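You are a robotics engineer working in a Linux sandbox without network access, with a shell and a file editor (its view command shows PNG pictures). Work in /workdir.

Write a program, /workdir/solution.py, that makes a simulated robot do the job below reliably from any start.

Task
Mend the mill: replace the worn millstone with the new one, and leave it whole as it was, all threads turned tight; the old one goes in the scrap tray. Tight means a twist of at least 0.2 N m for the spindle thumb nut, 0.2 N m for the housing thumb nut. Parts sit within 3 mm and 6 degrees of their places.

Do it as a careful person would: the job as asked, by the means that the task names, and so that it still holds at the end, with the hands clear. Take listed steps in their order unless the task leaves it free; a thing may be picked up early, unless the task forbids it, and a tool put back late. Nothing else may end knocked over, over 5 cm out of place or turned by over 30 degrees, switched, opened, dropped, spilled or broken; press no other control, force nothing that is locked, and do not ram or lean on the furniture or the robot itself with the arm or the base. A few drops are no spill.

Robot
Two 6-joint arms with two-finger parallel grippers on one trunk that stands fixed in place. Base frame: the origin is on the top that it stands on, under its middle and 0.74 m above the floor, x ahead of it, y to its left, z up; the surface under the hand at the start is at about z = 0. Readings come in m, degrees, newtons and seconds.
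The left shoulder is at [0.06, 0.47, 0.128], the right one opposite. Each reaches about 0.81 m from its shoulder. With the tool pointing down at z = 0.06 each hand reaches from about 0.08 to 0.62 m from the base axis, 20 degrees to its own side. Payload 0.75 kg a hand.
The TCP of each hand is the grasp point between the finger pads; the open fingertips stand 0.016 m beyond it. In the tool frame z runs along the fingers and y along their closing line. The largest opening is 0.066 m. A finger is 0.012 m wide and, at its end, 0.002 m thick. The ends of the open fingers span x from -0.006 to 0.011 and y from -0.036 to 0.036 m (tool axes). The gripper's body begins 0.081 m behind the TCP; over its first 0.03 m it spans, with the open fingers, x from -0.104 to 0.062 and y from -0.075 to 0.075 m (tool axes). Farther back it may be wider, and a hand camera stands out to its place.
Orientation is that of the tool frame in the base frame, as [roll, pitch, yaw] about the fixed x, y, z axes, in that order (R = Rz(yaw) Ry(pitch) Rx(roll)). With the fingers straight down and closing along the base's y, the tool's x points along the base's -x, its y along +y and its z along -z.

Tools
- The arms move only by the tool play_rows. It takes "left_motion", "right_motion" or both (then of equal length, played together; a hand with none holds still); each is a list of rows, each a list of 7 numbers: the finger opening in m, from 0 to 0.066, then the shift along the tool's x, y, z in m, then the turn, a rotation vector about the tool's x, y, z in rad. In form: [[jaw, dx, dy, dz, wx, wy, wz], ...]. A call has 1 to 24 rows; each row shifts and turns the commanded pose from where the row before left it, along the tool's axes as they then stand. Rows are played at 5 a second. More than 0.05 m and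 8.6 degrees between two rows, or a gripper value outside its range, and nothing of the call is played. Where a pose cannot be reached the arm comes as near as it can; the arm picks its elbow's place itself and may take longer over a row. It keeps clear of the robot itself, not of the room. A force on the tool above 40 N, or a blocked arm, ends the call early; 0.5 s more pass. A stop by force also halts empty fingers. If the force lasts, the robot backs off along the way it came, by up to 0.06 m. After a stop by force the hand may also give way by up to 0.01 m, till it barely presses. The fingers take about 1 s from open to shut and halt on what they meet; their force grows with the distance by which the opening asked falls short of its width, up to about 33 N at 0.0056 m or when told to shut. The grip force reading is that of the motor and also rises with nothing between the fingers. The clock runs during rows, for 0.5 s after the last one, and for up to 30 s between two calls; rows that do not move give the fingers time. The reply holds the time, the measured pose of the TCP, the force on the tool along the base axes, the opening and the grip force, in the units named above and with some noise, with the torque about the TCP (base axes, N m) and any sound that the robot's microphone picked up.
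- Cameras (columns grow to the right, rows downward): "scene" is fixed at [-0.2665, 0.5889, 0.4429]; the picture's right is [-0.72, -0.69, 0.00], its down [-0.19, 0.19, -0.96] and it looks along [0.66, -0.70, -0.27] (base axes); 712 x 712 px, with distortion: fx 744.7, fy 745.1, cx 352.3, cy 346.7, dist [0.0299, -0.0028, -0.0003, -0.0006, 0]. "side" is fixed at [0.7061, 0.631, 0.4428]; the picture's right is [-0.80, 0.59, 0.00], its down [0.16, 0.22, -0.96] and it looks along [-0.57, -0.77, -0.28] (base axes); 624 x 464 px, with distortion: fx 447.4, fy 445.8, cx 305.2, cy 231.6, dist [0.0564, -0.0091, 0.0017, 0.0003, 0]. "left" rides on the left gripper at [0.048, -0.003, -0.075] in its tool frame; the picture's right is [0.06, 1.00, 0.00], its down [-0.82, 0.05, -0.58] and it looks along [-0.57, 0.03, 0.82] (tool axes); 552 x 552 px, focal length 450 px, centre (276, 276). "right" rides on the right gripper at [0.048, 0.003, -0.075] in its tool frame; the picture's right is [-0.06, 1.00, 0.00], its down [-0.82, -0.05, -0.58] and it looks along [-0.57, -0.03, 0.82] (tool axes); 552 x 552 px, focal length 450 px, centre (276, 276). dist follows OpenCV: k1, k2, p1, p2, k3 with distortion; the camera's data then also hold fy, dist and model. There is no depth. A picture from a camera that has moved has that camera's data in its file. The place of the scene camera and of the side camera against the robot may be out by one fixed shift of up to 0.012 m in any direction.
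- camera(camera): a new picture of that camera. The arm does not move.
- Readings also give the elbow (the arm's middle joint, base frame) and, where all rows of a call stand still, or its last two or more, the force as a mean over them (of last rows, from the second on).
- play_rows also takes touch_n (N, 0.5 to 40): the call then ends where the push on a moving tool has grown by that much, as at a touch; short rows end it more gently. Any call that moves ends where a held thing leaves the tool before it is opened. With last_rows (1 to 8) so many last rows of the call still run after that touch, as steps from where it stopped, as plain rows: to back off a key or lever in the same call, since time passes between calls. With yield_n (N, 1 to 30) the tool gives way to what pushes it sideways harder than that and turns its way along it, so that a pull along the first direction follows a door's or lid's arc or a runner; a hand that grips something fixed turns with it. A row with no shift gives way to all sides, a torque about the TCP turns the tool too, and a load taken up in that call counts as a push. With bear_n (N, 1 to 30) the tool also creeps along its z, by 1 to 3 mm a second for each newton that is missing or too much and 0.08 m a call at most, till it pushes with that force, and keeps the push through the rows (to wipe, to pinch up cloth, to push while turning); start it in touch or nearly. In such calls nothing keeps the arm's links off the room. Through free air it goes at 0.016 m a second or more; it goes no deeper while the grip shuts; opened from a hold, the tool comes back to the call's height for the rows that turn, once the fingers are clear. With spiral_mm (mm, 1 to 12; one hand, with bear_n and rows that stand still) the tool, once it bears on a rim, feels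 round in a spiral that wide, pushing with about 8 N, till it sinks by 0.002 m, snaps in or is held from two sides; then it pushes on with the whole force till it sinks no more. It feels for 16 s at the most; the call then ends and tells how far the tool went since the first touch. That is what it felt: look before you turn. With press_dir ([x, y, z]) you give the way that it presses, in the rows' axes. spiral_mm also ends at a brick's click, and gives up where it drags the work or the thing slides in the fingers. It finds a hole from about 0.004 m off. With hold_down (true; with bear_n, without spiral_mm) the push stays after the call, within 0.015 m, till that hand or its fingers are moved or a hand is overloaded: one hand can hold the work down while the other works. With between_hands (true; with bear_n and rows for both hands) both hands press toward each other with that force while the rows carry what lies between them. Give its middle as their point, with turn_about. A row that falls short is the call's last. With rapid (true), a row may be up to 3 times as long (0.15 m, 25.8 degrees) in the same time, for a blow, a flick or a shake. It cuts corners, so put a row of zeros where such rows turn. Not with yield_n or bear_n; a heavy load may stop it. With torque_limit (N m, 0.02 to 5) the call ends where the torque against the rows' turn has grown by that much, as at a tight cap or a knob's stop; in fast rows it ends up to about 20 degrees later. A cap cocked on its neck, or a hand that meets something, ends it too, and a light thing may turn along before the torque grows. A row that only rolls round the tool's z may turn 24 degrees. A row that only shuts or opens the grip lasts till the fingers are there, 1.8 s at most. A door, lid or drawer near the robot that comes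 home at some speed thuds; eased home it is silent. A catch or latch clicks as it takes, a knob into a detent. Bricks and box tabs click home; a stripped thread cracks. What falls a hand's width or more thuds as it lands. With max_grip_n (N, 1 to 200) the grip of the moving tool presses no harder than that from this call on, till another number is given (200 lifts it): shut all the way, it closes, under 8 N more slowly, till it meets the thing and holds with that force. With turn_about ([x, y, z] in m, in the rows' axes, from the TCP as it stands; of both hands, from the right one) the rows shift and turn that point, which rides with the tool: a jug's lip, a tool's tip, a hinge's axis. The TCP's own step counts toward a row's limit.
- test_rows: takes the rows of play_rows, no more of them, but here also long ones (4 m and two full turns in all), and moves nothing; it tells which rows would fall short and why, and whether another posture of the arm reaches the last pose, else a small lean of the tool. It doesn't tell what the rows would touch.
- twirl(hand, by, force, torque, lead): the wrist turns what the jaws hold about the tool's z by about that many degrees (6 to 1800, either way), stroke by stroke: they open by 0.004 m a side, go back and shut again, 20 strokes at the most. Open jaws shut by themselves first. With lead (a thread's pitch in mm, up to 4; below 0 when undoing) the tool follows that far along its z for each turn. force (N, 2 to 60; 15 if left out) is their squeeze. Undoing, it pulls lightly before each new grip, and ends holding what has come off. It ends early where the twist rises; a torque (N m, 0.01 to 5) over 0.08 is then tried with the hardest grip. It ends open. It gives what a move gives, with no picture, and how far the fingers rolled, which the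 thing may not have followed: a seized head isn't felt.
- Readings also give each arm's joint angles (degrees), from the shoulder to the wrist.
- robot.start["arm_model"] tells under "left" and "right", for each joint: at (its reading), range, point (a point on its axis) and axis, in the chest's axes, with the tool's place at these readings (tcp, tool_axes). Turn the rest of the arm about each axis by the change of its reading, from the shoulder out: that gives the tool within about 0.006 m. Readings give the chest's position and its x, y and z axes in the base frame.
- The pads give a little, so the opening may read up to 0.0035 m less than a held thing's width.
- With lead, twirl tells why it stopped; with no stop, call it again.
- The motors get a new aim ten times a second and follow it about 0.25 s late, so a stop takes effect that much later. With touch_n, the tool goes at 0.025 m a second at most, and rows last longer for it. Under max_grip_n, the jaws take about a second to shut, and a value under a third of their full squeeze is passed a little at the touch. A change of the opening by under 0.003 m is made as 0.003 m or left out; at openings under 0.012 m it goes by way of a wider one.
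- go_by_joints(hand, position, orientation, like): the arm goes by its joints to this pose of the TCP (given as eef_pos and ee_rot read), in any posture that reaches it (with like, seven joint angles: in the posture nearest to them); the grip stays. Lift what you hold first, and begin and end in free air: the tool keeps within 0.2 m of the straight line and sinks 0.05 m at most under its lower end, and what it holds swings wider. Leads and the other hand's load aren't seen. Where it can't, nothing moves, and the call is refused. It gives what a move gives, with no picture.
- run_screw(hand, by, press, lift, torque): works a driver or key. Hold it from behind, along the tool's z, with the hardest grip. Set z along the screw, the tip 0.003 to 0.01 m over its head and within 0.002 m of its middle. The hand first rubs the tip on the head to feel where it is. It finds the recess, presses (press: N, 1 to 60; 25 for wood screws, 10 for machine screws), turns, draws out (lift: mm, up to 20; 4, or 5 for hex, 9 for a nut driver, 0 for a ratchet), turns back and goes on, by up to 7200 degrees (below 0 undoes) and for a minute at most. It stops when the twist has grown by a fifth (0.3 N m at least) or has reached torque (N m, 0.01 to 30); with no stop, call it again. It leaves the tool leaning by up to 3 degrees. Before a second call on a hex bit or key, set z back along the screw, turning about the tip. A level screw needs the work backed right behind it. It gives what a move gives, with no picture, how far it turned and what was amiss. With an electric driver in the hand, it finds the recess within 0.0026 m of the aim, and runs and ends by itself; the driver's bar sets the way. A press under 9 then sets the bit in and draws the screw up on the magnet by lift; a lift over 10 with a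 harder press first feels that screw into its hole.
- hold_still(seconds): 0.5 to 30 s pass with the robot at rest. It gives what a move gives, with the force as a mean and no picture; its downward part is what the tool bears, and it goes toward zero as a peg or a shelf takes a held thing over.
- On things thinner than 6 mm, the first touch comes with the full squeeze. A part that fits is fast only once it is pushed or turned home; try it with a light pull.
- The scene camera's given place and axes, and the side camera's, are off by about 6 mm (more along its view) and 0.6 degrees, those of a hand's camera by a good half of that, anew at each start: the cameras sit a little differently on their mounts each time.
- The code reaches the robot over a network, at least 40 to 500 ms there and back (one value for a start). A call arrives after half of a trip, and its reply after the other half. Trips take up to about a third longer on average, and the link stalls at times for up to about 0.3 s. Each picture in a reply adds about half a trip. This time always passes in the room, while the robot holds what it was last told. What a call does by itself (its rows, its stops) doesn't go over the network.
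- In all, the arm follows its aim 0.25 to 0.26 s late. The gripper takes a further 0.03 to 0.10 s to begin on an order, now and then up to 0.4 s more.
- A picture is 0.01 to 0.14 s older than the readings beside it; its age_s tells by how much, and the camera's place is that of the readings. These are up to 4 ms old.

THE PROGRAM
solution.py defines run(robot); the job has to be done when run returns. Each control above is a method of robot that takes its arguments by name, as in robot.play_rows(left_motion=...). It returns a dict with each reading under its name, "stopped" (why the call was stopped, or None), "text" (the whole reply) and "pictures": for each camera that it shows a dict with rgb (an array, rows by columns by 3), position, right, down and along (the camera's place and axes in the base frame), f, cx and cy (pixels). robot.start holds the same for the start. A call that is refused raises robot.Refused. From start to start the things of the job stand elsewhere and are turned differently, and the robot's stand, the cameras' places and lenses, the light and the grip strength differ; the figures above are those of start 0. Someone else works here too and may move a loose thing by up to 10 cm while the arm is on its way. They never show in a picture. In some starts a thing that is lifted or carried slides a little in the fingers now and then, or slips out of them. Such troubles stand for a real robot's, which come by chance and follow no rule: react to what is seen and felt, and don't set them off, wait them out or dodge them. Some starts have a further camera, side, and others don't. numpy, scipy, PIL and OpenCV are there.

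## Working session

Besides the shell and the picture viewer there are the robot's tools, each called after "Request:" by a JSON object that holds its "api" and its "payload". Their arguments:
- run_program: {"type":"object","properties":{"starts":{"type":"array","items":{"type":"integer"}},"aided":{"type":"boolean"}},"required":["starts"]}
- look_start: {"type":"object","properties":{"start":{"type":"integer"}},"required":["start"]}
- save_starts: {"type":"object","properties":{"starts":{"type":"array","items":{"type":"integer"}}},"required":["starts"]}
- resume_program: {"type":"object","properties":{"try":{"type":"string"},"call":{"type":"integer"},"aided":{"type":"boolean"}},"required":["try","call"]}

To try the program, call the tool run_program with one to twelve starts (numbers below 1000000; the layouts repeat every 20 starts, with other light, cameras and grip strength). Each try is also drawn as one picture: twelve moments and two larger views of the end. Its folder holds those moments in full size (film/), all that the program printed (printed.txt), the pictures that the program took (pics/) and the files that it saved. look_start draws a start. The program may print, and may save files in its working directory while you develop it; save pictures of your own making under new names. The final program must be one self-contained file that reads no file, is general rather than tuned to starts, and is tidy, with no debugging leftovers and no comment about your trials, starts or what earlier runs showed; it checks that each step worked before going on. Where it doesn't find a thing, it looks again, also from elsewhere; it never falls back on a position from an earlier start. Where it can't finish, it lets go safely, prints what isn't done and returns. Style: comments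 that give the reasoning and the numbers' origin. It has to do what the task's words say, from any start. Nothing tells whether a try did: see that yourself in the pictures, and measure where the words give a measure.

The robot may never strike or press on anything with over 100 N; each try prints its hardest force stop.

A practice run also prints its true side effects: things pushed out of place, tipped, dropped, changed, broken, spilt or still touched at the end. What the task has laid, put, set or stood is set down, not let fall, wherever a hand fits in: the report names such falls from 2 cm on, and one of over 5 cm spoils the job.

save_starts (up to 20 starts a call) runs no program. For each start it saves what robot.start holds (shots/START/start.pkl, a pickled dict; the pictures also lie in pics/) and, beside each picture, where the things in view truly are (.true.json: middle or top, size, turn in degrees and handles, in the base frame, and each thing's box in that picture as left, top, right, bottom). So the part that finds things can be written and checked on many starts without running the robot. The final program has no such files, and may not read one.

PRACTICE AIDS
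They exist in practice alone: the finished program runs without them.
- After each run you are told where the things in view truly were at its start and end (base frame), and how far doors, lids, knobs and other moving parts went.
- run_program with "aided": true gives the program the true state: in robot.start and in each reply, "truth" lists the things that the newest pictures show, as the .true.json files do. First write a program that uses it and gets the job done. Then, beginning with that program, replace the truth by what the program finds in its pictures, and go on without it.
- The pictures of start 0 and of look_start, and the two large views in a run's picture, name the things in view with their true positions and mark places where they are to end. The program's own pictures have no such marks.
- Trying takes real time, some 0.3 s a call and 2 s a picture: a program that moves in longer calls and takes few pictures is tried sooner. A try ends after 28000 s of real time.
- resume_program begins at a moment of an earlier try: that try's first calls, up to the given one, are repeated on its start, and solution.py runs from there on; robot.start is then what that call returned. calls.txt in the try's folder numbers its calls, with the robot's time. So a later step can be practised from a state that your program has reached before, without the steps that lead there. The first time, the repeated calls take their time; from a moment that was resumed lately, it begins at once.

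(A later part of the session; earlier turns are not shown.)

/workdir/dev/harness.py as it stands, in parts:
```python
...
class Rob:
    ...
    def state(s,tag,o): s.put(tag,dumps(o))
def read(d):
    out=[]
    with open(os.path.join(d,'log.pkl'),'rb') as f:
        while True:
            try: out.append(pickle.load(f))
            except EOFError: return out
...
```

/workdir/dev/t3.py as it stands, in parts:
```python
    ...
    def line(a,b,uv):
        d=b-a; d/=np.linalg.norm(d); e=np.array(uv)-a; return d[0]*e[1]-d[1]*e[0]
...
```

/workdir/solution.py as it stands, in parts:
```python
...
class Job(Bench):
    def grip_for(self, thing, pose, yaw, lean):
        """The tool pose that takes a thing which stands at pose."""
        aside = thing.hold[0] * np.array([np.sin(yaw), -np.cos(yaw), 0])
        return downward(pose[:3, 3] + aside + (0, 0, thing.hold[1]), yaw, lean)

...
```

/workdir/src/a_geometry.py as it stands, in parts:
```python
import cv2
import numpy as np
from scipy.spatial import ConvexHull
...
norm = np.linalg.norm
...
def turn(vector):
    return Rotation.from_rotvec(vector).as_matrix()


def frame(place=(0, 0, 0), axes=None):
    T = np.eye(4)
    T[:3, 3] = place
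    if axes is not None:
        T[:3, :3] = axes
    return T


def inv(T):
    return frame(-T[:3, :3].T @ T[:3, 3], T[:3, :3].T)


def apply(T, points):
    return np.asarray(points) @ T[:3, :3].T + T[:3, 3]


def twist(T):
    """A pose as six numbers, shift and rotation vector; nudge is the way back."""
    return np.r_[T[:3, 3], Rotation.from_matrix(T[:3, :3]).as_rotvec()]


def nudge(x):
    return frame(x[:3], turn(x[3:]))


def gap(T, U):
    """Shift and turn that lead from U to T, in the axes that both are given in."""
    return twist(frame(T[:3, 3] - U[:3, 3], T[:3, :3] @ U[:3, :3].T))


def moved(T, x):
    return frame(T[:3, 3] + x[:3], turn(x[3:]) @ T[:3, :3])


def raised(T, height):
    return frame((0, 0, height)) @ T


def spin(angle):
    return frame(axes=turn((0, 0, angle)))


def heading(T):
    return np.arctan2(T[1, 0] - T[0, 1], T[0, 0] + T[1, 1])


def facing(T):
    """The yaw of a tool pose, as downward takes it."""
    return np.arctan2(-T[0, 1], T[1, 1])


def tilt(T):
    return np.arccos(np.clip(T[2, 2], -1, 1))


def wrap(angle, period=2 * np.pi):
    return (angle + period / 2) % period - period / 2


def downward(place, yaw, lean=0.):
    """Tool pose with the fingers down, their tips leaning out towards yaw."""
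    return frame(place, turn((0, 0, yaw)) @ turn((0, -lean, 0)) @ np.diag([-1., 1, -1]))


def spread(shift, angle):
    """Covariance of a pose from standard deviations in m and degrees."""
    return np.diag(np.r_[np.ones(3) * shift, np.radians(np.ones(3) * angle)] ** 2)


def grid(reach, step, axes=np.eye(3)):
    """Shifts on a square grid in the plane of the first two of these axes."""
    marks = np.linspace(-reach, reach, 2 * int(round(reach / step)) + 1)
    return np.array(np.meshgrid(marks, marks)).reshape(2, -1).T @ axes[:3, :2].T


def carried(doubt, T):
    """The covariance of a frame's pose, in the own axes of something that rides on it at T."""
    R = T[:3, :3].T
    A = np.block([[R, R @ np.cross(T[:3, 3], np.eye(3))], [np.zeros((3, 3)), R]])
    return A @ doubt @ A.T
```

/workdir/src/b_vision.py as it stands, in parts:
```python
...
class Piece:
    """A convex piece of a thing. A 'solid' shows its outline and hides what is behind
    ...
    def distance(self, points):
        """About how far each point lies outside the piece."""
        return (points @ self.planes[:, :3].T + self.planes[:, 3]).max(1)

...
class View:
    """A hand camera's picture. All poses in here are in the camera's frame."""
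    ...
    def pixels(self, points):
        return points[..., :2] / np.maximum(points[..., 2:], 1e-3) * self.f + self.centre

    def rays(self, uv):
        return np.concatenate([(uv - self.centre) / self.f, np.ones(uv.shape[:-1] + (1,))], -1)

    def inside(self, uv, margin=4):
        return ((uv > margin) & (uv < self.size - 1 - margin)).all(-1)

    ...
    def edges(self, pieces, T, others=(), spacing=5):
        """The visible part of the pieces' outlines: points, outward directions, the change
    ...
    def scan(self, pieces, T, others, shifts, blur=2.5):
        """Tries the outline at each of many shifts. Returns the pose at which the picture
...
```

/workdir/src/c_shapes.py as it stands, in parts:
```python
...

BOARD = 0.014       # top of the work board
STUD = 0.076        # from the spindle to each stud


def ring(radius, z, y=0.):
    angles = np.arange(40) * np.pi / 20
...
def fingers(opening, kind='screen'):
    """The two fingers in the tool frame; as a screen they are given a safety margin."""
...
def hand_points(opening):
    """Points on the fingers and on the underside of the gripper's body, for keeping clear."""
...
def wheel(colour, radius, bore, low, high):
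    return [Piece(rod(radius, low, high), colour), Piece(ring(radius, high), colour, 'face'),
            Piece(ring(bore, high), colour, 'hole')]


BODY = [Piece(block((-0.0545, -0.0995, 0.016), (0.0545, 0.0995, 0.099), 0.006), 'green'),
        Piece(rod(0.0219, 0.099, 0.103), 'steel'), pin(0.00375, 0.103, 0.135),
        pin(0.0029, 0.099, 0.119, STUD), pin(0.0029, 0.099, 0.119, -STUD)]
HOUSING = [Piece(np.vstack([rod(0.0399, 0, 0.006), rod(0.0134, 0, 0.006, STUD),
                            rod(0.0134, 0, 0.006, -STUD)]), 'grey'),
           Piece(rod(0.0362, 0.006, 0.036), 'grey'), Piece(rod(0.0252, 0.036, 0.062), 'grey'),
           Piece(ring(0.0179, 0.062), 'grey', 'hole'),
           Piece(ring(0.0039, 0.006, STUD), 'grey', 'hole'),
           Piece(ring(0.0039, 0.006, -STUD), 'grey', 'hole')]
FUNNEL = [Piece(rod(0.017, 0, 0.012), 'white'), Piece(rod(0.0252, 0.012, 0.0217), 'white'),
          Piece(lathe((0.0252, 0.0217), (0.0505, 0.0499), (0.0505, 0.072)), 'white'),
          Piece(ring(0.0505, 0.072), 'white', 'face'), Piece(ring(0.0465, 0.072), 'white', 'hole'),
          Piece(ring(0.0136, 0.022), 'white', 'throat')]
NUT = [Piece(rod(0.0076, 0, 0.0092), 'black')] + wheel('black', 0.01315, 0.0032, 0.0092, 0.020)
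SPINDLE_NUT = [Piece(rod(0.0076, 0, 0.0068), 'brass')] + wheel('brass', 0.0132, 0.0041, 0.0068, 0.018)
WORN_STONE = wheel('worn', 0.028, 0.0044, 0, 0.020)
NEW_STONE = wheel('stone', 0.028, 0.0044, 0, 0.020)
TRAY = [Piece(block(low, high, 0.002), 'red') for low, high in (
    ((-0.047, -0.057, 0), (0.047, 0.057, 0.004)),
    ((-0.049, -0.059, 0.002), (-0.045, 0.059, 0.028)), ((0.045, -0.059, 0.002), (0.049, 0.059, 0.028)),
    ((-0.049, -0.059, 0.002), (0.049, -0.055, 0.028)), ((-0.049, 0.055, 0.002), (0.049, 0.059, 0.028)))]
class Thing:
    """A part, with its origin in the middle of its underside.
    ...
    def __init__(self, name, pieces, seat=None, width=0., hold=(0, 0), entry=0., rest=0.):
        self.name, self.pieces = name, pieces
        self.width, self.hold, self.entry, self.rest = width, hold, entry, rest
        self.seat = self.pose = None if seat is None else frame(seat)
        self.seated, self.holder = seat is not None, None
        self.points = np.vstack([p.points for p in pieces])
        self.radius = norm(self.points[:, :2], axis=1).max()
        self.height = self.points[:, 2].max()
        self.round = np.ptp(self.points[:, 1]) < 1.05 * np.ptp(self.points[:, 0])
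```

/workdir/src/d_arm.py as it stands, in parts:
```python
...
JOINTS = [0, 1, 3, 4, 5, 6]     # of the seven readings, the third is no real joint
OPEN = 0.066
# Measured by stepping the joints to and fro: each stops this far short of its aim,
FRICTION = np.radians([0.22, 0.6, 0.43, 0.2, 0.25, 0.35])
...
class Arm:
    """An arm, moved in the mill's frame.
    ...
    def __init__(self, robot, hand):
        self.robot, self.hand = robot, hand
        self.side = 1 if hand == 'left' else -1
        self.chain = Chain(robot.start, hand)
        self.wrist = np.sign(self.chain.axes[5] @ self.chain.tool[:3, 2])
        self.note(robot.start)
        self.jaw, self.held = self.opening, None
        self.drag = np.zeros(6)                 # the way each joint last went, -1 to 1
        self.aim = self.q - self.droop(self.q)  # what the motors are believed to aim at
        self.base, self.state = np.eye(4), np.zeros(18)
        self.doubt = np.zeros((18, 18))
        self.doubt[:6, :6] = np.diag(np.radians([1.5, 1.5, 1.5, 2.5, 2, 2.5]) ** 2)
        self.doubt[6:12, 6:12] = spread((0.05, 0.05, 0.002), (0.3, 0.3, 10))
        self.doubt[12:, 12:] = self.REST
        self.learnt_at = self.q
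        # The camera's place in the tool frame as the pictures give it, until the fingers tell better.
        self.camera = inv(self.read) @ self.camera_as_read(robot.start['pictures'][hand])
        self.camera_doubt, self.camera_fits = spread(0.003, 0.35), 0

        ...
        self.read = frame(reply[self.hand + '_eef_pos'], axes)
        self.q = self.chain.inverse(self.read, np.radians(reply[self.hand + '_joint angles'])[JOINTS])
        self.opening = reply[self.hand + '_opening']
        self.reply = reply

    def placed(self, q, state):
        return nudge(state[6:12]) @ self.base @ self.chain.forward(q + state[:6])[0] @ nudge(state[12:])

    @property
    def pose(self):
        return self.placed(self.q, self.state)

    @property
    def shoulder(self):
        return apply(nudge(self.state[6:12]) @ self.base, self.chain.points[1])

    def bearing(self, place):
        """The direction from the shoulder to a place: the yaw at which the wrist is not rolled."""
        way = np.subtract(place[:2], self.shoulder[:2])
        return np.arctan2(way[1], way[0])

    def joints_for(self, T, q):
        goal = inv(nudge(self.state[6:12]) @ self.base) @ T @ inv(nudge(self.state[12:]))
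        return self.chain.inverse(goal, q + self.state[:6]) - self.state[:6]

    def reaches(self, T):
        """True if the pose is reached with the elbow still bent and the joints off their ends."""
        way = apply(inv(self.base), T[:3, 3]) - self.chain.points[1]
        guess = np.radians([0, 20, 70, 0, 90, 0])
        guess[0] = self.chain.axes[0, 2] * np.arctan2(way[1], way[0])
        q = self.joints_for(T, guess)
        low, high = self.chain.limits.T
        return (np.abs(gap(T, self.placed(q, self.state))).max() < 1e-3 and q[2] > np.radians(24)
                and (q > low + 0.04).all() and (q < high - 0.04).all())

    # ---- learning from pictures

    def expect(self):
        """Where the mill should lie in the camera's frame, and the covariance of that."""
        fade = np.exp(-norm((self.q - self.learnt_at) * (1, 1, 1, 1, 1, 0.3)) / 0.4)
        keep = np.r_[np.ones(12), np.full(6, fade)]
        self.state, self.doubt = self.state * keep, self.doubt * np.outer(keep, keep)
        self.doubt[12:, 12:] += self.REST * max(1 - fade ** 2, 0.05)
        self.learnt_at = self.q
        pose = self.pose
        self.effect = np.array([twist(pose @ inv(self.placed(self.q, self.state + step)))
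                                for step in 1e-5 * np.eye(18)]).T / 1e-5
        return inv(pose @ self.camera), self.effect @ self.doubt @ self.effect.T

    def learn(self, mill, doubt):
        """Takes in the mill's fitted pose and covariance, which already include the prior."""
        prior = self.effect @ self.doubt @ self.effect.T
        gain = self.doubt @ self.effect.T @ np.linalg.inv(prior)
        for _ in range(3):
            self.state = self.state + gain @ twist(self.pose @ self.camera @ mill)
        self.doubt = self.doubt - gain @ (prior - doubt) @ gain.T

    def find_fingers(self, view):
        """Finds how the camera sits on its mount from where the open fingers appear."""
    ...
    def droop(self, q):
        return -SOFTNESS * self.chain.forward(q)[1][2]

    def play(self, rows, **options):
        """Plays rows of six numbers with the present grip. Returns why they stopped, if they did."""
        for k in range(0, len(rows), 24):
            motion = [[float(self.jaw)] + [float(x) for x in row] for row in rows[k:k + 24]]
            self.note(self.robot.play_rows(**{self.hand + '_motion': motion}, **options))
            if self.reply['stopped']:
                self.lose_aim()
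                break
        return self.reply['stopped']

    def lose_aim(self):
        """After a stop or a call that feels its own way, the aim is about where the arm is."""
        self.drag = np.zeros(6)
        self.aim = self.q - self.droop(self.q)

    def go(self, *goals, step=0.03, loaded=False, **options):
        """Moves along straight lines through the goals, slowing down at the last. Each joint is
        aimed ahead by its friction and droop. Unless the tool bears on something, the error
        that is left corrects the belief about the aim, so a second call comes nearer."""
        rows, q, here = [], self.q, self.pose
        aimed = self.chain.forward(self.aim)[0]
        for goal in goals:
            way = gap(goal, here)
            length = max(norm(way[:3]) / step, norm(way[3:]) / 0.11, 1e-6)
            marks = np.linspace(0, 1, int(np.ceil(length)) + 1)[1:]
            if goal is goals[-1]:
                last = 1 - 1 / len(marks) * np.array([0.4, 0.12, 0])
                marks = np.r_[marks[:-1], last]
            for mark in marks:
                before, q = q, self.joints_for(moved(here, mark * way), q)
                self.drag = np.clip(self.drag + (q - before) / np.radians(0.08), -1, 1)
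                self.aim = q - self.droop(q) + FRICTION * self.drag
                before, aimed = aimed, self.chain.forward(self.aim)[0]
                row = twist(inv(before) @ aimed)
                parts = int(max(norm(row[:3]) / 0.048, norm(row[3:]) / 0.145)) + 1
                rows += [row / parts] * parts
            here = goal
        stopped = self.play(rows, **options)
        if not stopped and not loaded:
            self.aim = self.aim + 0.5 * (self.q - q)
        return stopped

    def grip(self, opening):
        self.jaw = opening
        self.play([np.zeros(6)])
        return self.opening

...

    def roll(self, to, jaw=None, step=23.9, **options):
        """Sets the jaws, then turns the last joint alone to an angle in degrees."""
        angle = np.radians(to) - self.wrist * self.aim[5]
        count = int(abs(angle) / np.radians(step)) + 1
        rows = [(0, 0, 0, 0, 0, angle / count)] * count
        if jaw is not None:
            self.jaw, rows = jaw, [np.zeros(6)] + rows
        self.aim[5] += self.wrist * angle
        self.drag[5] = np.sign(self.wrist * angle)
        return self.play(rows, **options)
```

```bash
cd /workdir; cp -r src dev/src_v1; python3 - <<'E'
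import re
p='src/c_shapes.py'; s=open(p).read()
s=s.replace("wheel('black', 0.01315,","wheel('black', 0.01305,").replace("wheel('brass', 0.0132,","wheel('brass', 0.01305,")
s=s.replace("""BOARD = 0.014       # top of the work board
STUD = 0.076        # from the spindle to each stud
""","""BOARD = 0.014       # top of the work board
DECK = 0.099        # top of the mill's body
STUD = 0.076        # from the spindle to each stud
TRAY_FLOOR = 0.004
""")
s=s.replace("""        self.seated, self.holder = seat is not None, None
""","""        self.seated, self.holder, self.tight = seat is not None, None, True
        self.taken = None           # how it lay in the fingers when they shut
        self.last = np.eye(4)       # where it was when it got lost
""")
s=s.rstrip('\n')+'''

    @property
    def place(self):
        """Its pose in the mill's frame, held or not."""
        return self.holder.pose @ self.pose if self.holder else self.pose

    @property
    def lying(self):
        return self.pose is not None and not self.seated and not self.holder

    def leave(self, pose):
        """Notes that it now stands by itself at pose, or with None, that it is lost."""
        if self.pose is not None:
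            self.last = self.place
        if self.holder:
            self.holder.held = None
        self.pose, self.holder, self.seated = pose, None, False


class Trouble(Exception):
    """A step did not go as it should."""


'''
open(p,'w').write(s)

p='src/d_arm.py'; s=open(p).read()
s=s.replace("""    @property
    def shoulder(self):
        return apply(nudge(self.state[6:12]) @ self.base, self.chain.points[1])
""","""    @property
    def stand(self):
        \"\"\"The robot's base frame, as this arm has learnt it.\"\"\"
        return nudge(self.state[6:12]) @ self.base

    @property
    def shoulder(self):
        return apply(self.stand, self.chain.points[1])
""")
s=s.replace("goal = inv(nudge(self.state[6:12]) @ self.base) @ T","goal = inv(self.stand) @ T")
s=s.replace("way = apply(inv(self.base), T[:3, 3])","way = apply(inv(self.stand), T[:3, 3])")
s=s.replace("""        self.doubt[6:12, 6:12] = spread((0.05, 0.05, 0.002), (0.3, 0.3, 10))
""","""        self.doubt[6:12, 6:12] = spread((0, 0, 0.002), (0.3, 0.3, 0))
""")
s=s.replace("""    def expect(self):
""","""    def unsettle(self, shift, angle):
        \"\"\"Allows for the mill, which stands loose, to have slid by about this much.\"\"\"
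        self.doubt[6:12, 6:12] += spread((shift, shift, 0), (0, 0, angle))

    def expect(self):
""")
s=s.replace("""            if self.reply['stopped']:
                self.lose_aim()
                break
        return self.reply['stopped']

    def lose_aim(self):
        \"\"\"After a stop or a call that feels its own way, the aim is about where the arm is.\"\"\"
        self.drag = np.zeros(6)
        self.aim = self.q - self.droop(self.q)
""","""            if self.reply['stopped']:
                # A stop makes the measured pose the commanded one.
                self.drag, self.aim = np.zeros(6), self.q - self.droop(self.q)
                break
        stopped, thing = self.reply['stopped'] or '', self.held
        if thing and ('left the tool' in stopped or self.opening < thing.width - 0.008):
            thing.leave(None)
            raise Trouble(f'the {thing.name} slipped out of the fingers')
        return stopped
""")
s=s.replace("""            if goal is goals[-1]:
                last = 1 - 1 / len(marks) * np.array([0.4, 0.12, 0])
                marks = np.r_[marks[:-1], last]
            for mark in marks:
""","""            for mark in np.r_[marks[:-1], 1 - np.array([0.4, 0.12, 0]) / len(marks)]:
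""")
s=s.replace("slowing down at the last.","slowing down at each.")
s=s.replace("""    def roll(self, to, jaw=None,""","""    def torque(self):
        \"\"\"The wrist's clockwise twist at rest, its own friction included.\"\"\"
        self.play([np.zeros(6)] * 2)
        return -self.read[:3, 2] @ self.reply[self.hand + '_moment']

    def roll(self, to, jaw=None,""")
open(p,'w').write(s)
E
cat > src/e_bench.py <<'E'
# ---------------------------------------------------------------- what is where

LEANS = (0, 0.15, 0.3, 0.45, 0.6)                               # rad; leaning out adds reach
TURNS = np.radians([0, 25, -25, 50, -50, 75, -75, 100, -100])   # rolls of the wrist, the least first


class Bench:
    """Both arms and all that is known about the things, in the mill's frame."""

    def __init__(self, robot):
        self.robot = robot
        self.arms = Arm(robot, 'left'), Arm(robot, 'right')
        # Each hold leaves the fingertips 4 to 6 mm over what the part stands on, or, on
        # the housing's neck and the funnel's rim, as deep as their shape allows.
        self.funnel = Thing('funnel', FUNNEL, (0, 0, 0.149), 0.004, (0.0485, 0.071), 0.012)
        self.nuts = [Thing(name + ' housing nut', NUT, (0, y, 0.105), 0.0263, (0, 0.022), 0.014, 0.006)
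                     for name, y in (('left', STUD), ('right', -STUD))]
        self.housing = Thing('housing', HOUSING, (0, 0, DECK), 0.0504, (0, 0.058), 0.020)
        self.spindle_nut = Thing('spindle nut', SPINDLE_NUT, (0, 0, 0.123), 0.0263, (0, 0.021),
                                 0.012, 0.0075)
        self.worn, self.new = (Thing(name, pieces, (0, 0, 0.103), 0.056, (0, 0.020), 0.032)
                               for name, pieces in (('worn stone', WORN_STONE), ('new stone', NEW_STONE)))
        self.new.leave(None)
        self.tray = Thing('scrap tray', TRAY)
        self.things = [self.funnel, *self.nuts, self.housing, self.spindle_nut, self.worn,
                       self.new, self.tray]
        self.board = None       # the work board's pose: the mill's own as it was first found

    def nearest(self, place):
        """The arms, the one nearer to a place first."""
        return sorted(self.arms, key=lambda arm: norm(arm.shoulder - place))

    def mill(self, without=None):
        """The pieces of the mill's body and of all that sits in it."""
        return BODY + [Piece(apply(t.pose, p.points), p.colour, p.kind)
                       for t in self.things if t.seated and t is not without for p in t.pieces]

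    def around(self, arm, without=None):
        """The fingers and the loose things as (piece, pose in the arm's camera) pairs."""
        tool, world = inv(arm.camera), inv(arm.pose @ arm.camera)
        pairs = [(p, tool) for p in fingers(arm.opening)]
        for t in self.things:
            if t is not without and (t.lying or t.holder):
                pairs += [(p, world @ t.place) for p in t.pieces]
        return pairs

    def level(self, place):
        """The height of what a thing would stand on at a place."""
        x, y, _ = apply(inv(self.board), (*place[:2], 0))
        if abs(place[0]) < 0.052 and abs(place[1]) < 0.097:
            return DECK
        if self.tray.lying:
            within = apply(inv(self.tray.pose), (*place[:2], 0))
            if abs(within[0]) < 0.045 and abs(within[1]) < 0.055:
                return self.tray.pose[2, 3] + TRAY_FLOOR
        return BOARD if -0.145 < x < 0.165 and abs(y) < 0.425 else 0.

    # ---- seeing

    def picture(self, arm):
        view = View(self.robot.camera(camera=arm.hand)['pictures'][arm.hand])
        if arm.camera_fits < 3 and arm.opening > 0.06 and not arm.held:
            arm.find_fingers(view)
        return view

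    def look(self, arm, without=None):
        """Takes a picture, and corrects by it the held thing's pose and the arm's own."""
        view = self.picture(arm)
        view.held = self.sight_held(arm, view) if arm.held else 0.
        view.mill = self.sight_mill(arm, view, without)
        view.world, view.arm = inv(arm.pose @ arm.camera), arm
        return view

    def sight_mill(self, arm, view, without=None):
        """Fits the mill in a picture and lets the arm learn from it. False if it is not seen."""
        pieces, others = self.mill(without), self.around(arm)
        arm.unsettle(0.0002, 0.05)
        prior, doubt = arm.expect()
        for reach, least in ((0, 30), (0.02, 100)):
            start = view.scan(pieces, prior, others, grid(reach, 0.0015))[0] if reach else prior
            T, after, share, count = view.fit(pieces, start, doubt, others, prior, (18, 12, 8, 4, 3))
            surprise = twist(inv(prior) @ T)
            # A fit far from what was expected is believed only if it rests on many edges.
            likely = surprise @ np.linalg.solve(doubt, surprise) < 30
            if share > 0.5 and count > (least if likely else 150):
                arm.learn(T, after)
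                return True
        return False

    def search_mill(self, arm, view):
        """Finds the mill with no idea of its place: tries every turn of it on each large
        green patch. Moves the arm's frame onto it and returns that move, or None."""
        camera = arm.pose @ arm.camera
        green = cv2.morphologyEx((view.shades[..., 1] < -0.12).astype(np.uint8),
                                 cv2.MORPH_OPEN, np.ones((5, 5)))
        _, _, stats, middles = cv2.connectedComponentsWithStats(green)
        pieces, others, tries = self.mill(), [(p, inv(arm.camera)) for p in fingers(arm.opening)], []
        for k in 1 + np.argsort(-stats[1:, cv2.CC_STAT_AREA])[:3]:
            ray = camera[:3, :3] @ view.rays(middles[k])
            place = camera[:3, 3] + ray * (0.075 - camera[2, 3]) / min(ray[2], -1e-3)
            if stats[k, cv2.CC_STAT_AREA] > 1500 and norm(place - arm.shoulder) < 0.9:
                tries += [view.scan(pieces, inv(camera) @ frame((*place[:2], 0)) @ spin(yaw), others,
                                    grid(0.08, 0.004, inv(camera)), blur=5)
                          for yaw in np.radians(np.arange(-90, 90, 6))]
        fits = [view.fit(pieces, T, spread(0.03, 6), others, reaches=(24, 16, 12, 8, 4, 3))
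                for T, _ in sorted(tries, key=lambda t: -t[1])[:5]]
        fits = [f for f in fits if f[2] > 0.6 and f[3] > 120]
        if not fits:
            return None
        T = max(fits, key=lambda f: f[2])[0]
        if abs(heading(camera @ T)) > np.pi / 2:    # it looks the same when turned half round
            T = T @ spin(np.pi)
        move = inv(frame((*(camera @ T)[:2, 3], 0)) @ spin(heading(camera @ T)))
        arm.base, arm.state[6:12] = move @ arm.stand, 0
        arm.unsettle(0.05, 10)
        prior, doubt = arm.expect()
        arm.learn(*view.fit(pieces, T, doubt, others, prior, (4, 3))[:2])
        return move

    def sight_held(self, arm, view):
        """Finds how the thing lies in the fingers. It is expected as it was taken; if it is not
        there it has slid, which it can only do along the pads or round their closing line."""
        thing, tool = arm.held, inv(arm.camera)
        world = inv(arm.pose @ arm.camera)
        others = self.around(arm, thing) + [(p, world) for p in self.mill()]
        loose = (0.003, 4) if thing.hold[0] else (0.0012, 1.5)
        fit = view.fit(thing.pieces, tool @ thing.taken, carried(spread(*loose), thing.taken),
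                       others, reaches=(16, 8, 4, 3))
        if fit[2] < 0.6:
            along = grid(0.012, 0.001, tool[:3, [0, 2]])
            starts = [view.scan(thing.pieces, tool @ frame(axes=turn((0, angle, 0))) @ thing.taken,
                                others, along) for angle in np.radians(np.arange(-32, 33, 8))]
            doubt = carried(spread((0.005, 0.001, 0.005), (3, 8, 3)), thing.taken)
            other = max((view.fit(thing.pieces, T, doubt, others, reaches=(16, 8, 4, 3))
                         for T, _ in sorted(starts, key=lambda s: -s[1])[:3]), key=lambda f: f[2])
            if other[2] > max(fit[2] + 0.12, 0.45):
                fit, thing.taken = other, arm.camera @ other[0]
        if fit[2] > 0.35:
            thing.pose = arm.camera @ fit[0]
        return fit[2]

    def sight(self, view, thing, guess, reach=0.012):
        """Looks for a thing standing within reach of a guess. Returns its pose and how well it fits."""
        others = self.around(view.arm, thing) + [(p, view.world) for p in self.mill(thing)]
        T = view.scan(thing.pieces, view.world @ guess, others, grid(reach, 0.001, view.world))[0]
        doubt = spread((0.005, 0.005, 0.001), (0.5, 0.5, 8))
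        T, _, share, count = view.fit(thing.pieces, T, doubt, others)
        T = inv(view.world) @ T
        return frame(T[:3, 3]) @ spin(heading(T)), share * (count > 25)

    def search(self, view, thing):
        """Looks for a thing all over the part of the bench that a picture shows."""
        tiles = apply(self.board, grid(0.45, 0.05))
        tiles = tiles[np.abs(apply(inv(self.board), tiles)[:, 0]) < 0.21]
        tiles[:, 2] = [self.level(tile) for tile in tiles]
        tiles = tiles[view.inside(view.pixels(apply(view.world, tiles)), -20)]
        turns = [0] if thing.round else np.radians(np.arange(-90, 90, 12))
        others, shifts = self.around(view.arm)[:2], grid(0.026, 0.002, view.world)
        tries = [view.scan(thing.pieces, view.world @ frame(tile) @ spin(heading(thing.last) + angle),
                           others, shifts) for tile in tiles for angle in turns]
        finds = []
        for T, _ in sorted(tries, key=lambda t: -t[1])[:8]:
            T = inv(view.world) @ T
            T[2, 3] = self.level(T[:3, 3])
            pose, share = self.sight(view, thing, T, 0.008)
            taken = [t for t in self.things if t.lying and t not in (thing, self.tray)
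                     and norm((t.pose - pose)[:2, 3]) < max(t.radius, 0.02) * 0.4 + 0.008]
            if share > 0.65 and not taken:
                finds.append((share, pose))
        if finds:
            thing.leave(max(finds, key=lambda f: f[0])[1])

    def overlook(self, arm, place, angle=0., leans=(0, 0.2, -0.25, 0.4, 0.6)):
        """Looks at a place from over everything, so that it shows in the upper half of
        the picture, which the fingers leave free."""
        for lean in leans:
            tool = downward((0, 0, 0.26), arm.bearing(place) + angle, lean)
            camera = tool @ arm.camera
            ray = camera[:3, :3] @ (0, -0.25, 1)
            tool[:3, 3] += place - camera[:3, 3] - ray * (place[2] - camera[2, 3]) / ray[2]
            if arm.reaches(tool):
                self.travel(arm, tool)
                break
        return self.look(arm)

    def locate(self, arm):
        """Lets an arm find the mill, from one place after another over the middle of the bench."""
        for x, y, angle in ((0.24, 0.2, 0), (0.2, 0.1, 0), (0.2, 0.25, -0.6), (0.3, 0.3, -0.3),
                            (0.22, 0.38, 0.6), (0.15, 0.25, 0)):
            place = apply(arm.stand, (x, y * arm.side, 0.33))
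            self.travel(arm, downward(place, arm.bearing(place) + angle * arm.side))
            move = self.search_mill(arm, self.picture(arm))
            if move is not None:
                return move
        raise Trouble('the mill cannot be found')

    def survey(self):
        """Has each arm learn where the mill is, and checks on the things on its side."""
        for arm in self.arms:
            known = arm.sees_mill and self.overlook(arm, (0, 0, DECK), leans=(0.4, 0.2)).mill
            if not known:
                move = self.locate(arm)
                if self.board is None:
                    self.board = np.eye(4)
                elif arm.sees_mill and arm is self.arms[0]:
                    # The mill has been moved, so all else now lies otherwise against it.
                    self.board = move @ self.board
                    for thing in self.things:
                        thing.pose = move @ thing.pose if thing.lying else thing.pose
                arm.sees_mill = True
                self.overlook(arm, (0, 0, DECK), leans=(0.4, 0.2))
            view = self.overlook(arm, apply(self.board, (0, 0.24 * arm.side, BOARD)))
            for thing in self.things:
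                if thing.pose is None or (thing.lying and self.missing(view, thing)):
                    self.search(view, thing)

    def missing(self, view, thing):
        shown = view.inside(view.pixels(apply(view.world @ thing.pose, thing.points))).all()
        return shown and self.sight(view, thing, thing.pose)[1] < 0.5

    def find(self, thing):
        """Looks for a lost thing, first where it last was, then farther and farther from there."""
        last = thing.last[:3, 3] * (1, 1, 0)
        places = apply(self.board, [(x, y, 0) for x in (-0.1, 0.1) for y in np.linspace(-0.36, 0.36, 5)])
        places = [last] + sorted(places, key=lambda place: norm(place - last))
        for angle in (0, 0.7):
            for place in places:
                if thing.pose is None:
                    arm = self.nearest(place)[0]
                    self.search(self.overlook(arm, place + (0, 0, BOARD), angle * arm.side), thing)
        if thing.pose is None:
            raise Trouble(f'the {thing.name} cannot be found')

    # ---- keeping clear

    def clearance(self, points, without=None):
        """How near these points come to the mill or to a thing that lies about."""
        pairs = [(p, np.eye(4)) for p in self.mill(without)]
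        pairs += [(p, t.pose) for t in self.things if t.lying and t is not without for p in t.pieces]
        return min(p.distance(apply(inv(T), points)).min() for p, T in pairs if p.planes is not None)

    def travel(self, arm, goal, alone=True):
        """Goes up, across and down, no higher than it takes to clear everything by 18 mm.
        The other arm first makes room."""
        if alone:
            self.retire(self.arms[arm is self.arms[0]])
        points = hand_points(max(arm.opening, arm.jaw))
        if arm.held:
            points = np.vstack([points, apply(arm.held.pose, arm.held.points[::3])])
        here = arm.pose
        for height in max(here[2, 3], goal[2, 3]) + np.arange(0, 0.3, 0.01):
            begin, end = raised(here, height - here[2, 3]), raised(goal, height - goal[2, 3])
            way = gap(end, begin)
            marks = np.linspace(0, 1, int(norm(way[:3]) / 0.02 + norm(way[3:]) / 0.3) + 2)
            if height > 0.315 or all(self.clearance(apply(moved(begin, t * way), points)) > 0.018
                                     for t in marks):
                break
        corners = [T for T in (begin, end) if all(norm((T - U)[:3, 3]) > 0.002 for U in (here, goal))]
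        if arm.go(*corners, goal):
            raise Trouble(f'the {arm.hand} arm met something on its way')

    def retire(self, arm):
        """Takes an arm out of the other's way, to its own side."""
        place = apply(arm.stand, (0.29, 0.44 * arm.side, 0.26))
        if norm((arm.pose[:3, 3] - place)[:2]) > 0.05:
            place[2] = np.clip(arm.pose[2, 3], 0.22, 0.33)
            self.travel(arm, downward(place, arm.bearing(place)), alone=False)


E
cat > src/f_job.py <<'E'
# ---------------------------------------------------------------- handling

STROKE = 165    # degrees to either side; the wrist's range ends at 175
AJAR = 0.036    # frees a nut by 5 mm a side and still lets the fingers turn beside the housing
NEEDED = 0.2    # N m, from the task
TIGHT = 0.33    # N m: a good margin over that, and short of where the pads slip on a nut


class Job(Bench):

    # ---- choosing grips and places

    def grip_for(self, thing, pose, yaw, lean=0.):
        """The tool pose that takes a thing which stands at pose."""
        aside = thing.hold[0] * np.array([np.sin(yaw), -np.cos(yaw), 0])
        return downward(pose[:3, 3] + aside + (0, 0, thing.hold[1]), yaw, lean)

    def workable(self, arm, thing, tool):
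        """True if the hand can come straight down to this pose, and open there."""
        points = apply(tool, hand_points(thing.opening))
        return (self.clearance(points, thing) > 0.002 and arm.reaches(tool)
                and arm.reaches(raised(tool, 0.04 + thing.entry)))

    def goal_for(self, arm, thing, held, pose):
        """The pose, turned if the thing is round, to which an arm can bring a thing that
        it holds so. None if there is none."""
        unrolled = arm.bearing(pose[:3, 3]) - facing(pose @ inv(held))
        for angle in unrolled + TURNS if thing.round else [0]:
            if self.workable(arm, thing, pose @ spin(angle) @ inv(held)):
                return pose @ spin(angle)
        return None

    def choose_grip(self, thing, goal):
        """The arm, yaw and lean with which a thing can be taken and brought to goal. The housing
        is best gripped in line with its ears: then a tilt in the fingers moves both holes alike."""
        place = thing.pose[:3, 3]
        for lean, angle, arm in itertools.product(LEANS, TURNS, self.nearest(place)):
            yaw = angle + (arm.bearing(place) if thing.round else heading(thing.pose))
            tool = self.grip_for(thing, thing.pose, yaw, lean)
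            if abs(wrap(yaw - arm.bearing(place))) < 2.1 and self.workable(arm, thing, tool) and (
                    goal is None or self.goal_for(arm, thing, inv(tool) @ thing.pose, goal) is not None):
                return arm, yaw, lean
        raise Trouble(f'no hand can get at the {thing.name}')

    def free_place(self, arm):
        """A place on the board for the held thing, with room for the fingers all round. The housing
        is long, so the round things go far out and leave it the middle. The board's far edge
        is left free, since the leaflet stands behind it."""
        thing = arm.held
        spots = [(x, y, BOARD) for x in np.arange(-0.11, 0.095, 0.01) for y in np.arange(-0.38, 0.385, 0.01)]
        turns = [0] if thing.round else np.radians([0, 45, -45, 90, -90])
        poses = np.array([frame(spot) @ spin(angle) for spot in spots for angle in turns])
        points = thing.points[::5] @ poses[:, :3, :3].transpose(0, 2, 1) + poses[:, None, :3, 3]
        on_board = (np.abs(points[..., :2] - (0.01, 0)) < (0.145, 0.435)).all((1, 2))
        poses, points = self.board @ poses[on_board], apply(self.board, points[on_board])
        room = np.full(len(poses), 0.045)
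        for outline in [BODY[0].points] + [apply(t.pose, t.points) for t in self.things if t.lying]:
            sides = ConvexHull(outline[:, :2]).equations
            room = np.minimum(room, (points[..., :2] @ sides[:, :2].T + sides[:, 2]).max(2).min(1))
        # Near its own shoulder the arm is folded too tightly to work well.
        away = norm((poses[:, :3, 3] - arm.shoulder)[:, :2], axis=1)
        merit = 20 * room + (1 if thing.round else -1) * norm(poses[:, :2, 3], axis=1)
        order = [k for k in np.argsort(-merit) if 0.22 < away[k] < 0.48 and room[k] > 0.012]
        for k in order[::3][:40]:
            goal = self.goal_for(arm, thing, thing.pose, poses[k])
            if goal is not None and abs(wrap(facing(goal @ inv(thing.pose)) - arm.bearing(goal[:3, 3]))) < 2:
                return goal
        raise Trouble(f'there is no room for the {thing.name}')

    # ---- taking and putting

    def descend(self, arm, goal):
        """Goes slowly down to goal, or till it touches. Returns how far above goal it is then."""
        for _ in range(3):
            before = arm.pose[2, 3]
            stopped = arm.go(goal, step=0.003, loaded=True, touch_n=12)
            # The joints' friction can feign a touch; after a true one it gets no farther.
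            if not stopped or arm.pose[2, 3] > before - 0.002:
                break
        return (arm.pose - goal)[2, 3]

    def take(self, thing, goal=None):
        """Gets a thing into a hand that can bring it to goal, and returns that arm."""
        if thing.holder:
            return thing.holder
        self.find(thing)
        arm, yaw, lean = self.choose_grip(thing, goal)
        clear = 0.026 + thing.height - thing.hold[1]    # the fingertips 10 mm over its top
        arm.jaw = min(OPEN, thing.width + 0.03)
        self.travel(arm, raised(self.grip_for(thing, thing.pose, yaw, lean), clear + 0.03))
        arm.jaw = thing.opening
        for height in (clear, 0):
            view = self.look(arm)
            if thing.seated and not view.mill:
                raise Trouble('the mill is not where it was')
            if not thing.seated:
                thing.pose, share = self.sight(view, thing, thing.pose)
                if share < 0.45:
                    thing.leave(None)
                    raise Trouble(f'the {thing.name} is not where it was')
            tool = self.grip_for(thing, thing.pose, yaw, lean)
            arm.go(raised(tool, height or clear - 0.006), step=0.012)
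        if self.descend(arm, tool) > 0.006:
            raise Trouble(f'the fingers met something at the {thing.name}')
        before = arm.pose
        if abs(arm.grip(0) - thing.width) > 0.006:
            raise Trouble(f'the fingers did not get hold of the {thing.name}')
        seated = thing.seated
        self.hold(arm, thing, inv(before) @ thing.pose)
        self.lift(arm, thing.entry if seated else 0.005)
        if self.look(arm).held < 0.3:
            thing.leave(None)
            raise Trouble(f'the {thing.name} did not come along')
        return arm

    def hold(self, arm, thing, held):
        """Notes a thing as held. Shutting, the fingers have centred it between them."""
        middle = apply(held, (0, 0, thing.hold[1]))[1]
        held[1, 3] -= middle - np.sign(middle) * thing.hold[0]
        thing.pose = thing.taken = held
        thing.holder, arm.held, thing.seated = arm, thing, False

    def lift(self, arm, length):
        """Draws the held thing straight up, off a stud of this length. The first short pull
        shows whether it is free: a long one would lift the whole mill."""
        start = arm.pose
        for height in (0.007, length + 0.008):
            arm.go(raised(start, height), step=0.004, loaded=True)
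            if (arm.pose - start)[2, 3] < height - 0.0062:
                thing = arm.held
                arm.go(start, step=0.004, loaded=True)
                self.let_go(arm)
                thing.seated = norm((thing.pose - thing.seat)[:3, 3]) < thing.entry
                raise Trouble(f'the {thing.name} sticks')

    def let_go(self, arm):
        thing = arm.held
        thing.leave(frame(thing.place[:3, 3]) @ spin(heading(thing.place)))
        arm.grip(thing.opening)

    def withdraw(self, arm):
        """Rises clear of what the open fingers stand round, and opens them for a view of it."""
        arm.go(raised(arm.pose, 0.045), step=0.012)
        if abs(arm.rolled) > 120:
            arm.roll(0)

    def set_down(self, arm, goal):
        """Stands the held thing at goal, from just above it, and sees that it stays there."""
        thing = arm.held
        arm.go(raised(goal, 0.028) @ inv(thing.pose), step=0.012)
        if self.descend(arm, raised(goal, -0.003) @ inv(thing.pose)) > 0.009:
            arm.go(raised(arm.pose, 0.03), step=0.012)
            raise Trouble(f'the {thing.name} met something on its way down')
        self.let_go(arm)
        thing.pose[2, 3] = goal[2, 3]
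        self.withdraw(arm)
        thing.pose, share = self.sight(self.look(arm), thing, thing.pose)
        if share < 0.4:
            thing.leave(None)
            raise Trouble(f'the {thing.name} did not stay where it was put')

    def park(self, arm):
        goal = self.free_place(arm)
        self.travel(arm, raised(goal, 0.045) @ inv(arm.held.pose))
        self.look(arm)
        self.set_down(arm, goal)

    def reachable(self, arm, pose):
        """goal_for the held thing; if the grip does not allow it, the thing is put by."""
        thing = arm.held
        goal = self.goal_for(arm, thing, thing.pose, pose)
        if goal is None:
            self.park(arm)
            raise Trouble(f'the {thing.name} has to be gripped anew')
        return goal

    def insert(self, arm):
        """Brings the held thing onto its stud, or into its rim. The play there is about 1 mm, and
        so is the arm's aim, so it pecks lightly: a map tells where the way in is likely to be, and
        each peck that lands on the edge rules out the spot under it."""
        thing = arm.held
        goal = self.reachable(arm, thing.seat)

        def over(height, aside=(0, 0, 0)):
            return frame((*aside[:2], height)) @ goal @ spin(aside[2]) @ inv(thing.pose)

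        def off():
            return (thing.place - goal)[:3, 3]

        # The housing hides the mill from right above, so the first look is from nearer the robot.
        self.travel(arm, over(thing.entry + 0.04, (0 if thing.round else -0.06, 0, 0)))
        if not self.look(arm).mill:
            raise Trouble('the mill is not where it was')
        arm.go(over(thing.entry + 0.03), step=0.012) if not thing.round else None
        spots = grid(0.004, 0.0002)[:, :2]
        chance = np.exp(-0.5 * (norm(spots, axis=1) / 0.0011) ** 2)
        catches = np.exp(-(norm(spots[:, None] - spots, axis=2) / 0.0011) ** 4)
        for peck in range(14):
            aside = (*spots[(catches @ chance).argmax()], 0 if thing.round else 0.008 * (0, 0, 1, -1)[peck % 4])
            if peck % 3 == 0:
                arm.go(over(thing.entry + 0.013, aside), step=0.008)
                self.look(arm)
            for height in (0.008, 0.004):
                arm.go(over(thing.entry + height, aside), step=0.004)
            arm.go(over(thing.entry - 0.0055, aside), step=0.002, loaded=True)
            landed = off()[:2]
            if off()[2] < thing.entry - 0.003:
                # Slides down the stud, letting it lead sideways.
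                if off()[2] > thing.rest:
                    self.descend(arm, over(thing.rest - 0.002, (*landed / 2, aside[2])))
                if self.look(arm).held < 0.3:
                    thing.leave(None)
                    raise Trouble(f'the {thing.name} is no longer in the fingers')
                if off()[2] < thing.rest + 0.003 and tilt(thing.place) < np.radians(4):
                    self.let_go(arm)
                    thing.pose, thing.seated = raised(thing.seat, thing.rest), True
                    return
                arm.go(raised(arm.pose, thing.entry + 0.005 - off()[2]), step=0.004, loaded=True)
            chance *= 1 - 0.9 * np.exp(-(norm(spots - landed, axis=1) / 0.0011) ** 4)
        arm.go(raised(arm.pose, 0.02), step=0.008)
        self.park(arm)
        raise Trouble(f'the {thing.name} found no way in')

    def sits(self, arm, thing):
        """Sees, from above, whether a thing sits in its place."""
        view = self.look(arm, thing)
        others = self.around(arm) + [(p, view.world) for p in self.mill(thing)]
        T, _, share, _ = view.fit(thing.pieces, view.world @ thing.seat, spread((0.001, 0.001, 0.004), 2), others)
        T = inv(view.world) @ T
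        return share > 0.4 and norm((T - thing.seat)[:3, 3]) < 0.003 and tilt(T) < np.radians(5)

    # ---- threads

    def straddle(self, nut):
        """Brings the open fingers of the nearer arm round a nut that is on its stud."""
        arm = self.nearest(nut.seat[:3, 3])[0]
        tool = self.grip_for(nut, nut.seat, arm.bearing(nut.seat[:3, 3]))
        if norm((arm.pose - tool)[:3, 3]) > 0.012:
            arm.jaw = AJAR + 0.006
            self.travel(arm, raised(tool, 0.055))
            for height in (0.032, 0.024):
                if not self.look(arm).mill:
                    raise Trouble('the mill is not where it was')
                arm.go(raised(tool, height), step=0.012)
            if self.descend(arm, tool) > 0.006:
                raise Trouble(f'the fingers met something at the {nut.name}')
        return arm

    def wind_back(self, arm, nut, angle, height):
        """Opens, rolls the wrist back to an angle, and centres on the nut if it has strayed."""
        arm.roll(angle, AJAR)
        tool = self.grip_for(nut, raised(nut.seat, height), facing(arm.pose))
        if np.abs(gap(tool, arm.pose) / (0.002, 0.002, 0.003, 0.02, 0.02, 1)).max() > 1:
            arm.go(tool, step=0.01)

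    def stroke(self, arm, nut, angle, **options):
        stopped = arm.roll(angle, 0, **options)
        if arm.opening < nut.width - 0.006:
            raise Trouble(f'the fingers lost the {nut.name}')
        return stopped

    def unscrew(self, nut):
        """Undoes a nut with strokes of the wrist, and lifts it off. The threads have six turns,
        so from the seventh stroke on a light pull tries whether it is free."""
        arm = self.straddle(nut)
        nut.tight = False
        for count in range(1, 14):
            self.wind_back(arm, nut, STROKE, min(count / 7, 1) * nut.rest / 2)
            self.stroke(arm, nut, -STROKE)
            if count >= 7:
                before = arm.pose
                arm.go(raised(before, 0.005), step=0.005, loaded=True)
                if (arm.pose - before)[2, 3] > 0.002:
                    break
                arm.go(before, step=0.005, loaded=True)
        else:
            raise Trouble(f'the {nut.name} does not come off')
        for each in self.arms:
            each.unsettle(0.001, 0.5)
        self.hold(arm, nut, inv(before) @ raised(nut.seat, nut.rest))
        self.lift(arm, nut.entry - nut.rest)
        arm.roll(0)

    def tighten(self, arm, nut):
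        """Turns a nut on in steps of 2 degrees and reads the twist at rest, since a stop on torque
        overshoots and then springs back. The wrist's friction, read with open fingers, is taken off."""
        self.wind_back(arm, nut, -30, 0)
        arm.roll(-24)
        friction, best = max(arm.torque(), 0.05), 0.
        arm.grip(0)
        for angle in range(-22, 8, 2):
            self.stroke(arm, nut, angle)
            best = max(best, arm.torque() - friction)
            if best > TIGHT:
                break
        arm.grip(AJAR)
        return best

    def screw(self, nut):
        """Runs a nut down and turns it tight. The last strokes are slow, to meet the seat gently."""
        arm, twists = self.straddle(nut), [0.]
        for count in range(14):
            self.wind_back(arm, nut, -STROKE, max(1 - count / 6, 0) * nut.rest / 2)
            if count in (0, 8, 10):     # a light push lets the thread take
                arm.grip(0)
                arm.go(raised(arm.pose, -0.002), loaded=True)
            if self.stroke(arm, nut, STROKE, step=23.9 if count < 6 else 8, torque_limit=0.2):
                twists.append(self.tighten(arm, nut))
                if twists[-1] > TIGHT or sum(t > 1.1 * NEEDED for t in twists) > 2:
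                    break
        for each in self.arms:
            each.unsettle(0.001, 0.5)
        arm.roll(0, AJAR + 0.006)
        self.withdraw(arm)
        nut.pose = nut.seat
        nut.tight = twists[-1] > 1.1 * NEEDED and self.sits(arm, nut)

    # ---- the steps

    def take_off(self, thing):
        if thing.seated and thing.rest:
            self.unscrew(thing)
        elif thing.seated:
            self.take(thing)
        self.find(thing)
        if thing.holder or thing.pose[2, 3] > DECK / 2:
            self.park(self.take(thing))

    def scrap(self, thing):
        def floor():
            return raised(self.tray.pose, TRAY_FLOOR)

        self.find(self.tray)
        self.find(thing)
        if thing.lying and norm((thing.pose - floor())[:3, 3]) < 0.04:
            return
        arm = self.take(thing, floor())
        self.travel(arm, raised(self.reachable(arm, floor()), 0.06) @ inv(thing.pose))
        self.tray.pose, share = self.sight(self.look(arm), self.tray, self.tray.pose)
        if share < 0.4:
            self.tray.leave(None)
            raise Trouble('the scrap tray is not where it was')
        self.set_down(arm, self.reachable(arm, floor()))

    def put_on(self, thing):
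        if thing.seated:        # an earlier attempt left it amiss
            self.take_off(thing)
        arm = self.take(thing, thing.seat)
        self.insert(arm)
        if thing.rest:
            self.screw(thing)
            if not thing.tight:
                raise Trouble(f'the {thing.name} did not go down tight')
        else:
            self.withdraw(arm)
            if not self.sits(arm, thing):
                raise Trouble(f'the {thing.name} does not sit right')

    def recover(self):
        """Frees the empty hands and takes stock anew."""
        for arm in self.arms:
            if not arm.held and arm.pose[2, 3] < 0.25:
                arm.grip(max(arm.jaw, min(OPEN, arm.opening + 0.012)))
                self.withdraw(arm)
        self.survey()

    def attempt(self, step, *things):
        """Does a step, and after any trouble recovers and does it again from where things stand."""
        for count in range(6):
            try:
                if count:
                    self.recover()
                step(*things)
                return True
            except (Trouble, self.robot.Refused) as trouble:
                print(f'Trouble: {trouble}.')
        return False

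    def stand_back(self):
        for arm in self.arms:
            if arm.held:
                self.park(arm)
            self.retire(arm)


def run(robot):
    job = Job(robot)
    covers = [job.funnel, *job.nuts, job.housing, job.spindle_nut]
    steps = [('find the mill', job.survey)]
    steps += [(f'take off the {thing.name}', job.take_off, thing) for thing in covers]
    steps += [('put the worn stone in the scrap tray', job.scrap, job.worn)]
    steps += [(f'put on the {thing.name}', job.put_on, thing) for thing in [job.new] + covers[::-1]]
    while steps and job.attempt(*steps[0][1:]):
        steps.pop(0)
    if not job.attempt(job.stand_back):
        steps.append(('take the hands clear',))
    print('Not done: ' + '; '.join(step[0] for step in steps) if steps else 'The mill is mended.')
E
python3 - <<'E'
p='/workdir/src/a_geometry.py'; s=open(p).read()
s=s.replace("import cv2\n","import itertools\n\nimport cv2\n",1); open(p,'w').write(s)
p='/workdir/src/c_shapes.py'; s=open(p).read()
s=s.replace("""        self.seat = self.pose = None""","""        self.opening = min(OPEN, width + 0.016)     # of the fingers, to take it or let it go
        self.seat = self.pose = None""")
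s=s.replace("TRAY_FLOOR = 0.004\n","TRAY_FLOOR = 0.004\nOPEN = 0.066        # the fingers' widest\n")
open(p,'w').write(s)
p='/workdir/src/d_arm.py'; s=open(p).read()
s=s.replace("OPEN = 0.066\n","")
s=s.replace("        self.learnt_at = self.q\n        # The","        self.learnt_at, self.sees_mill = self.q, False\n        # The")
open(p,'w').write(s)
E
```

```text
(no output)
```

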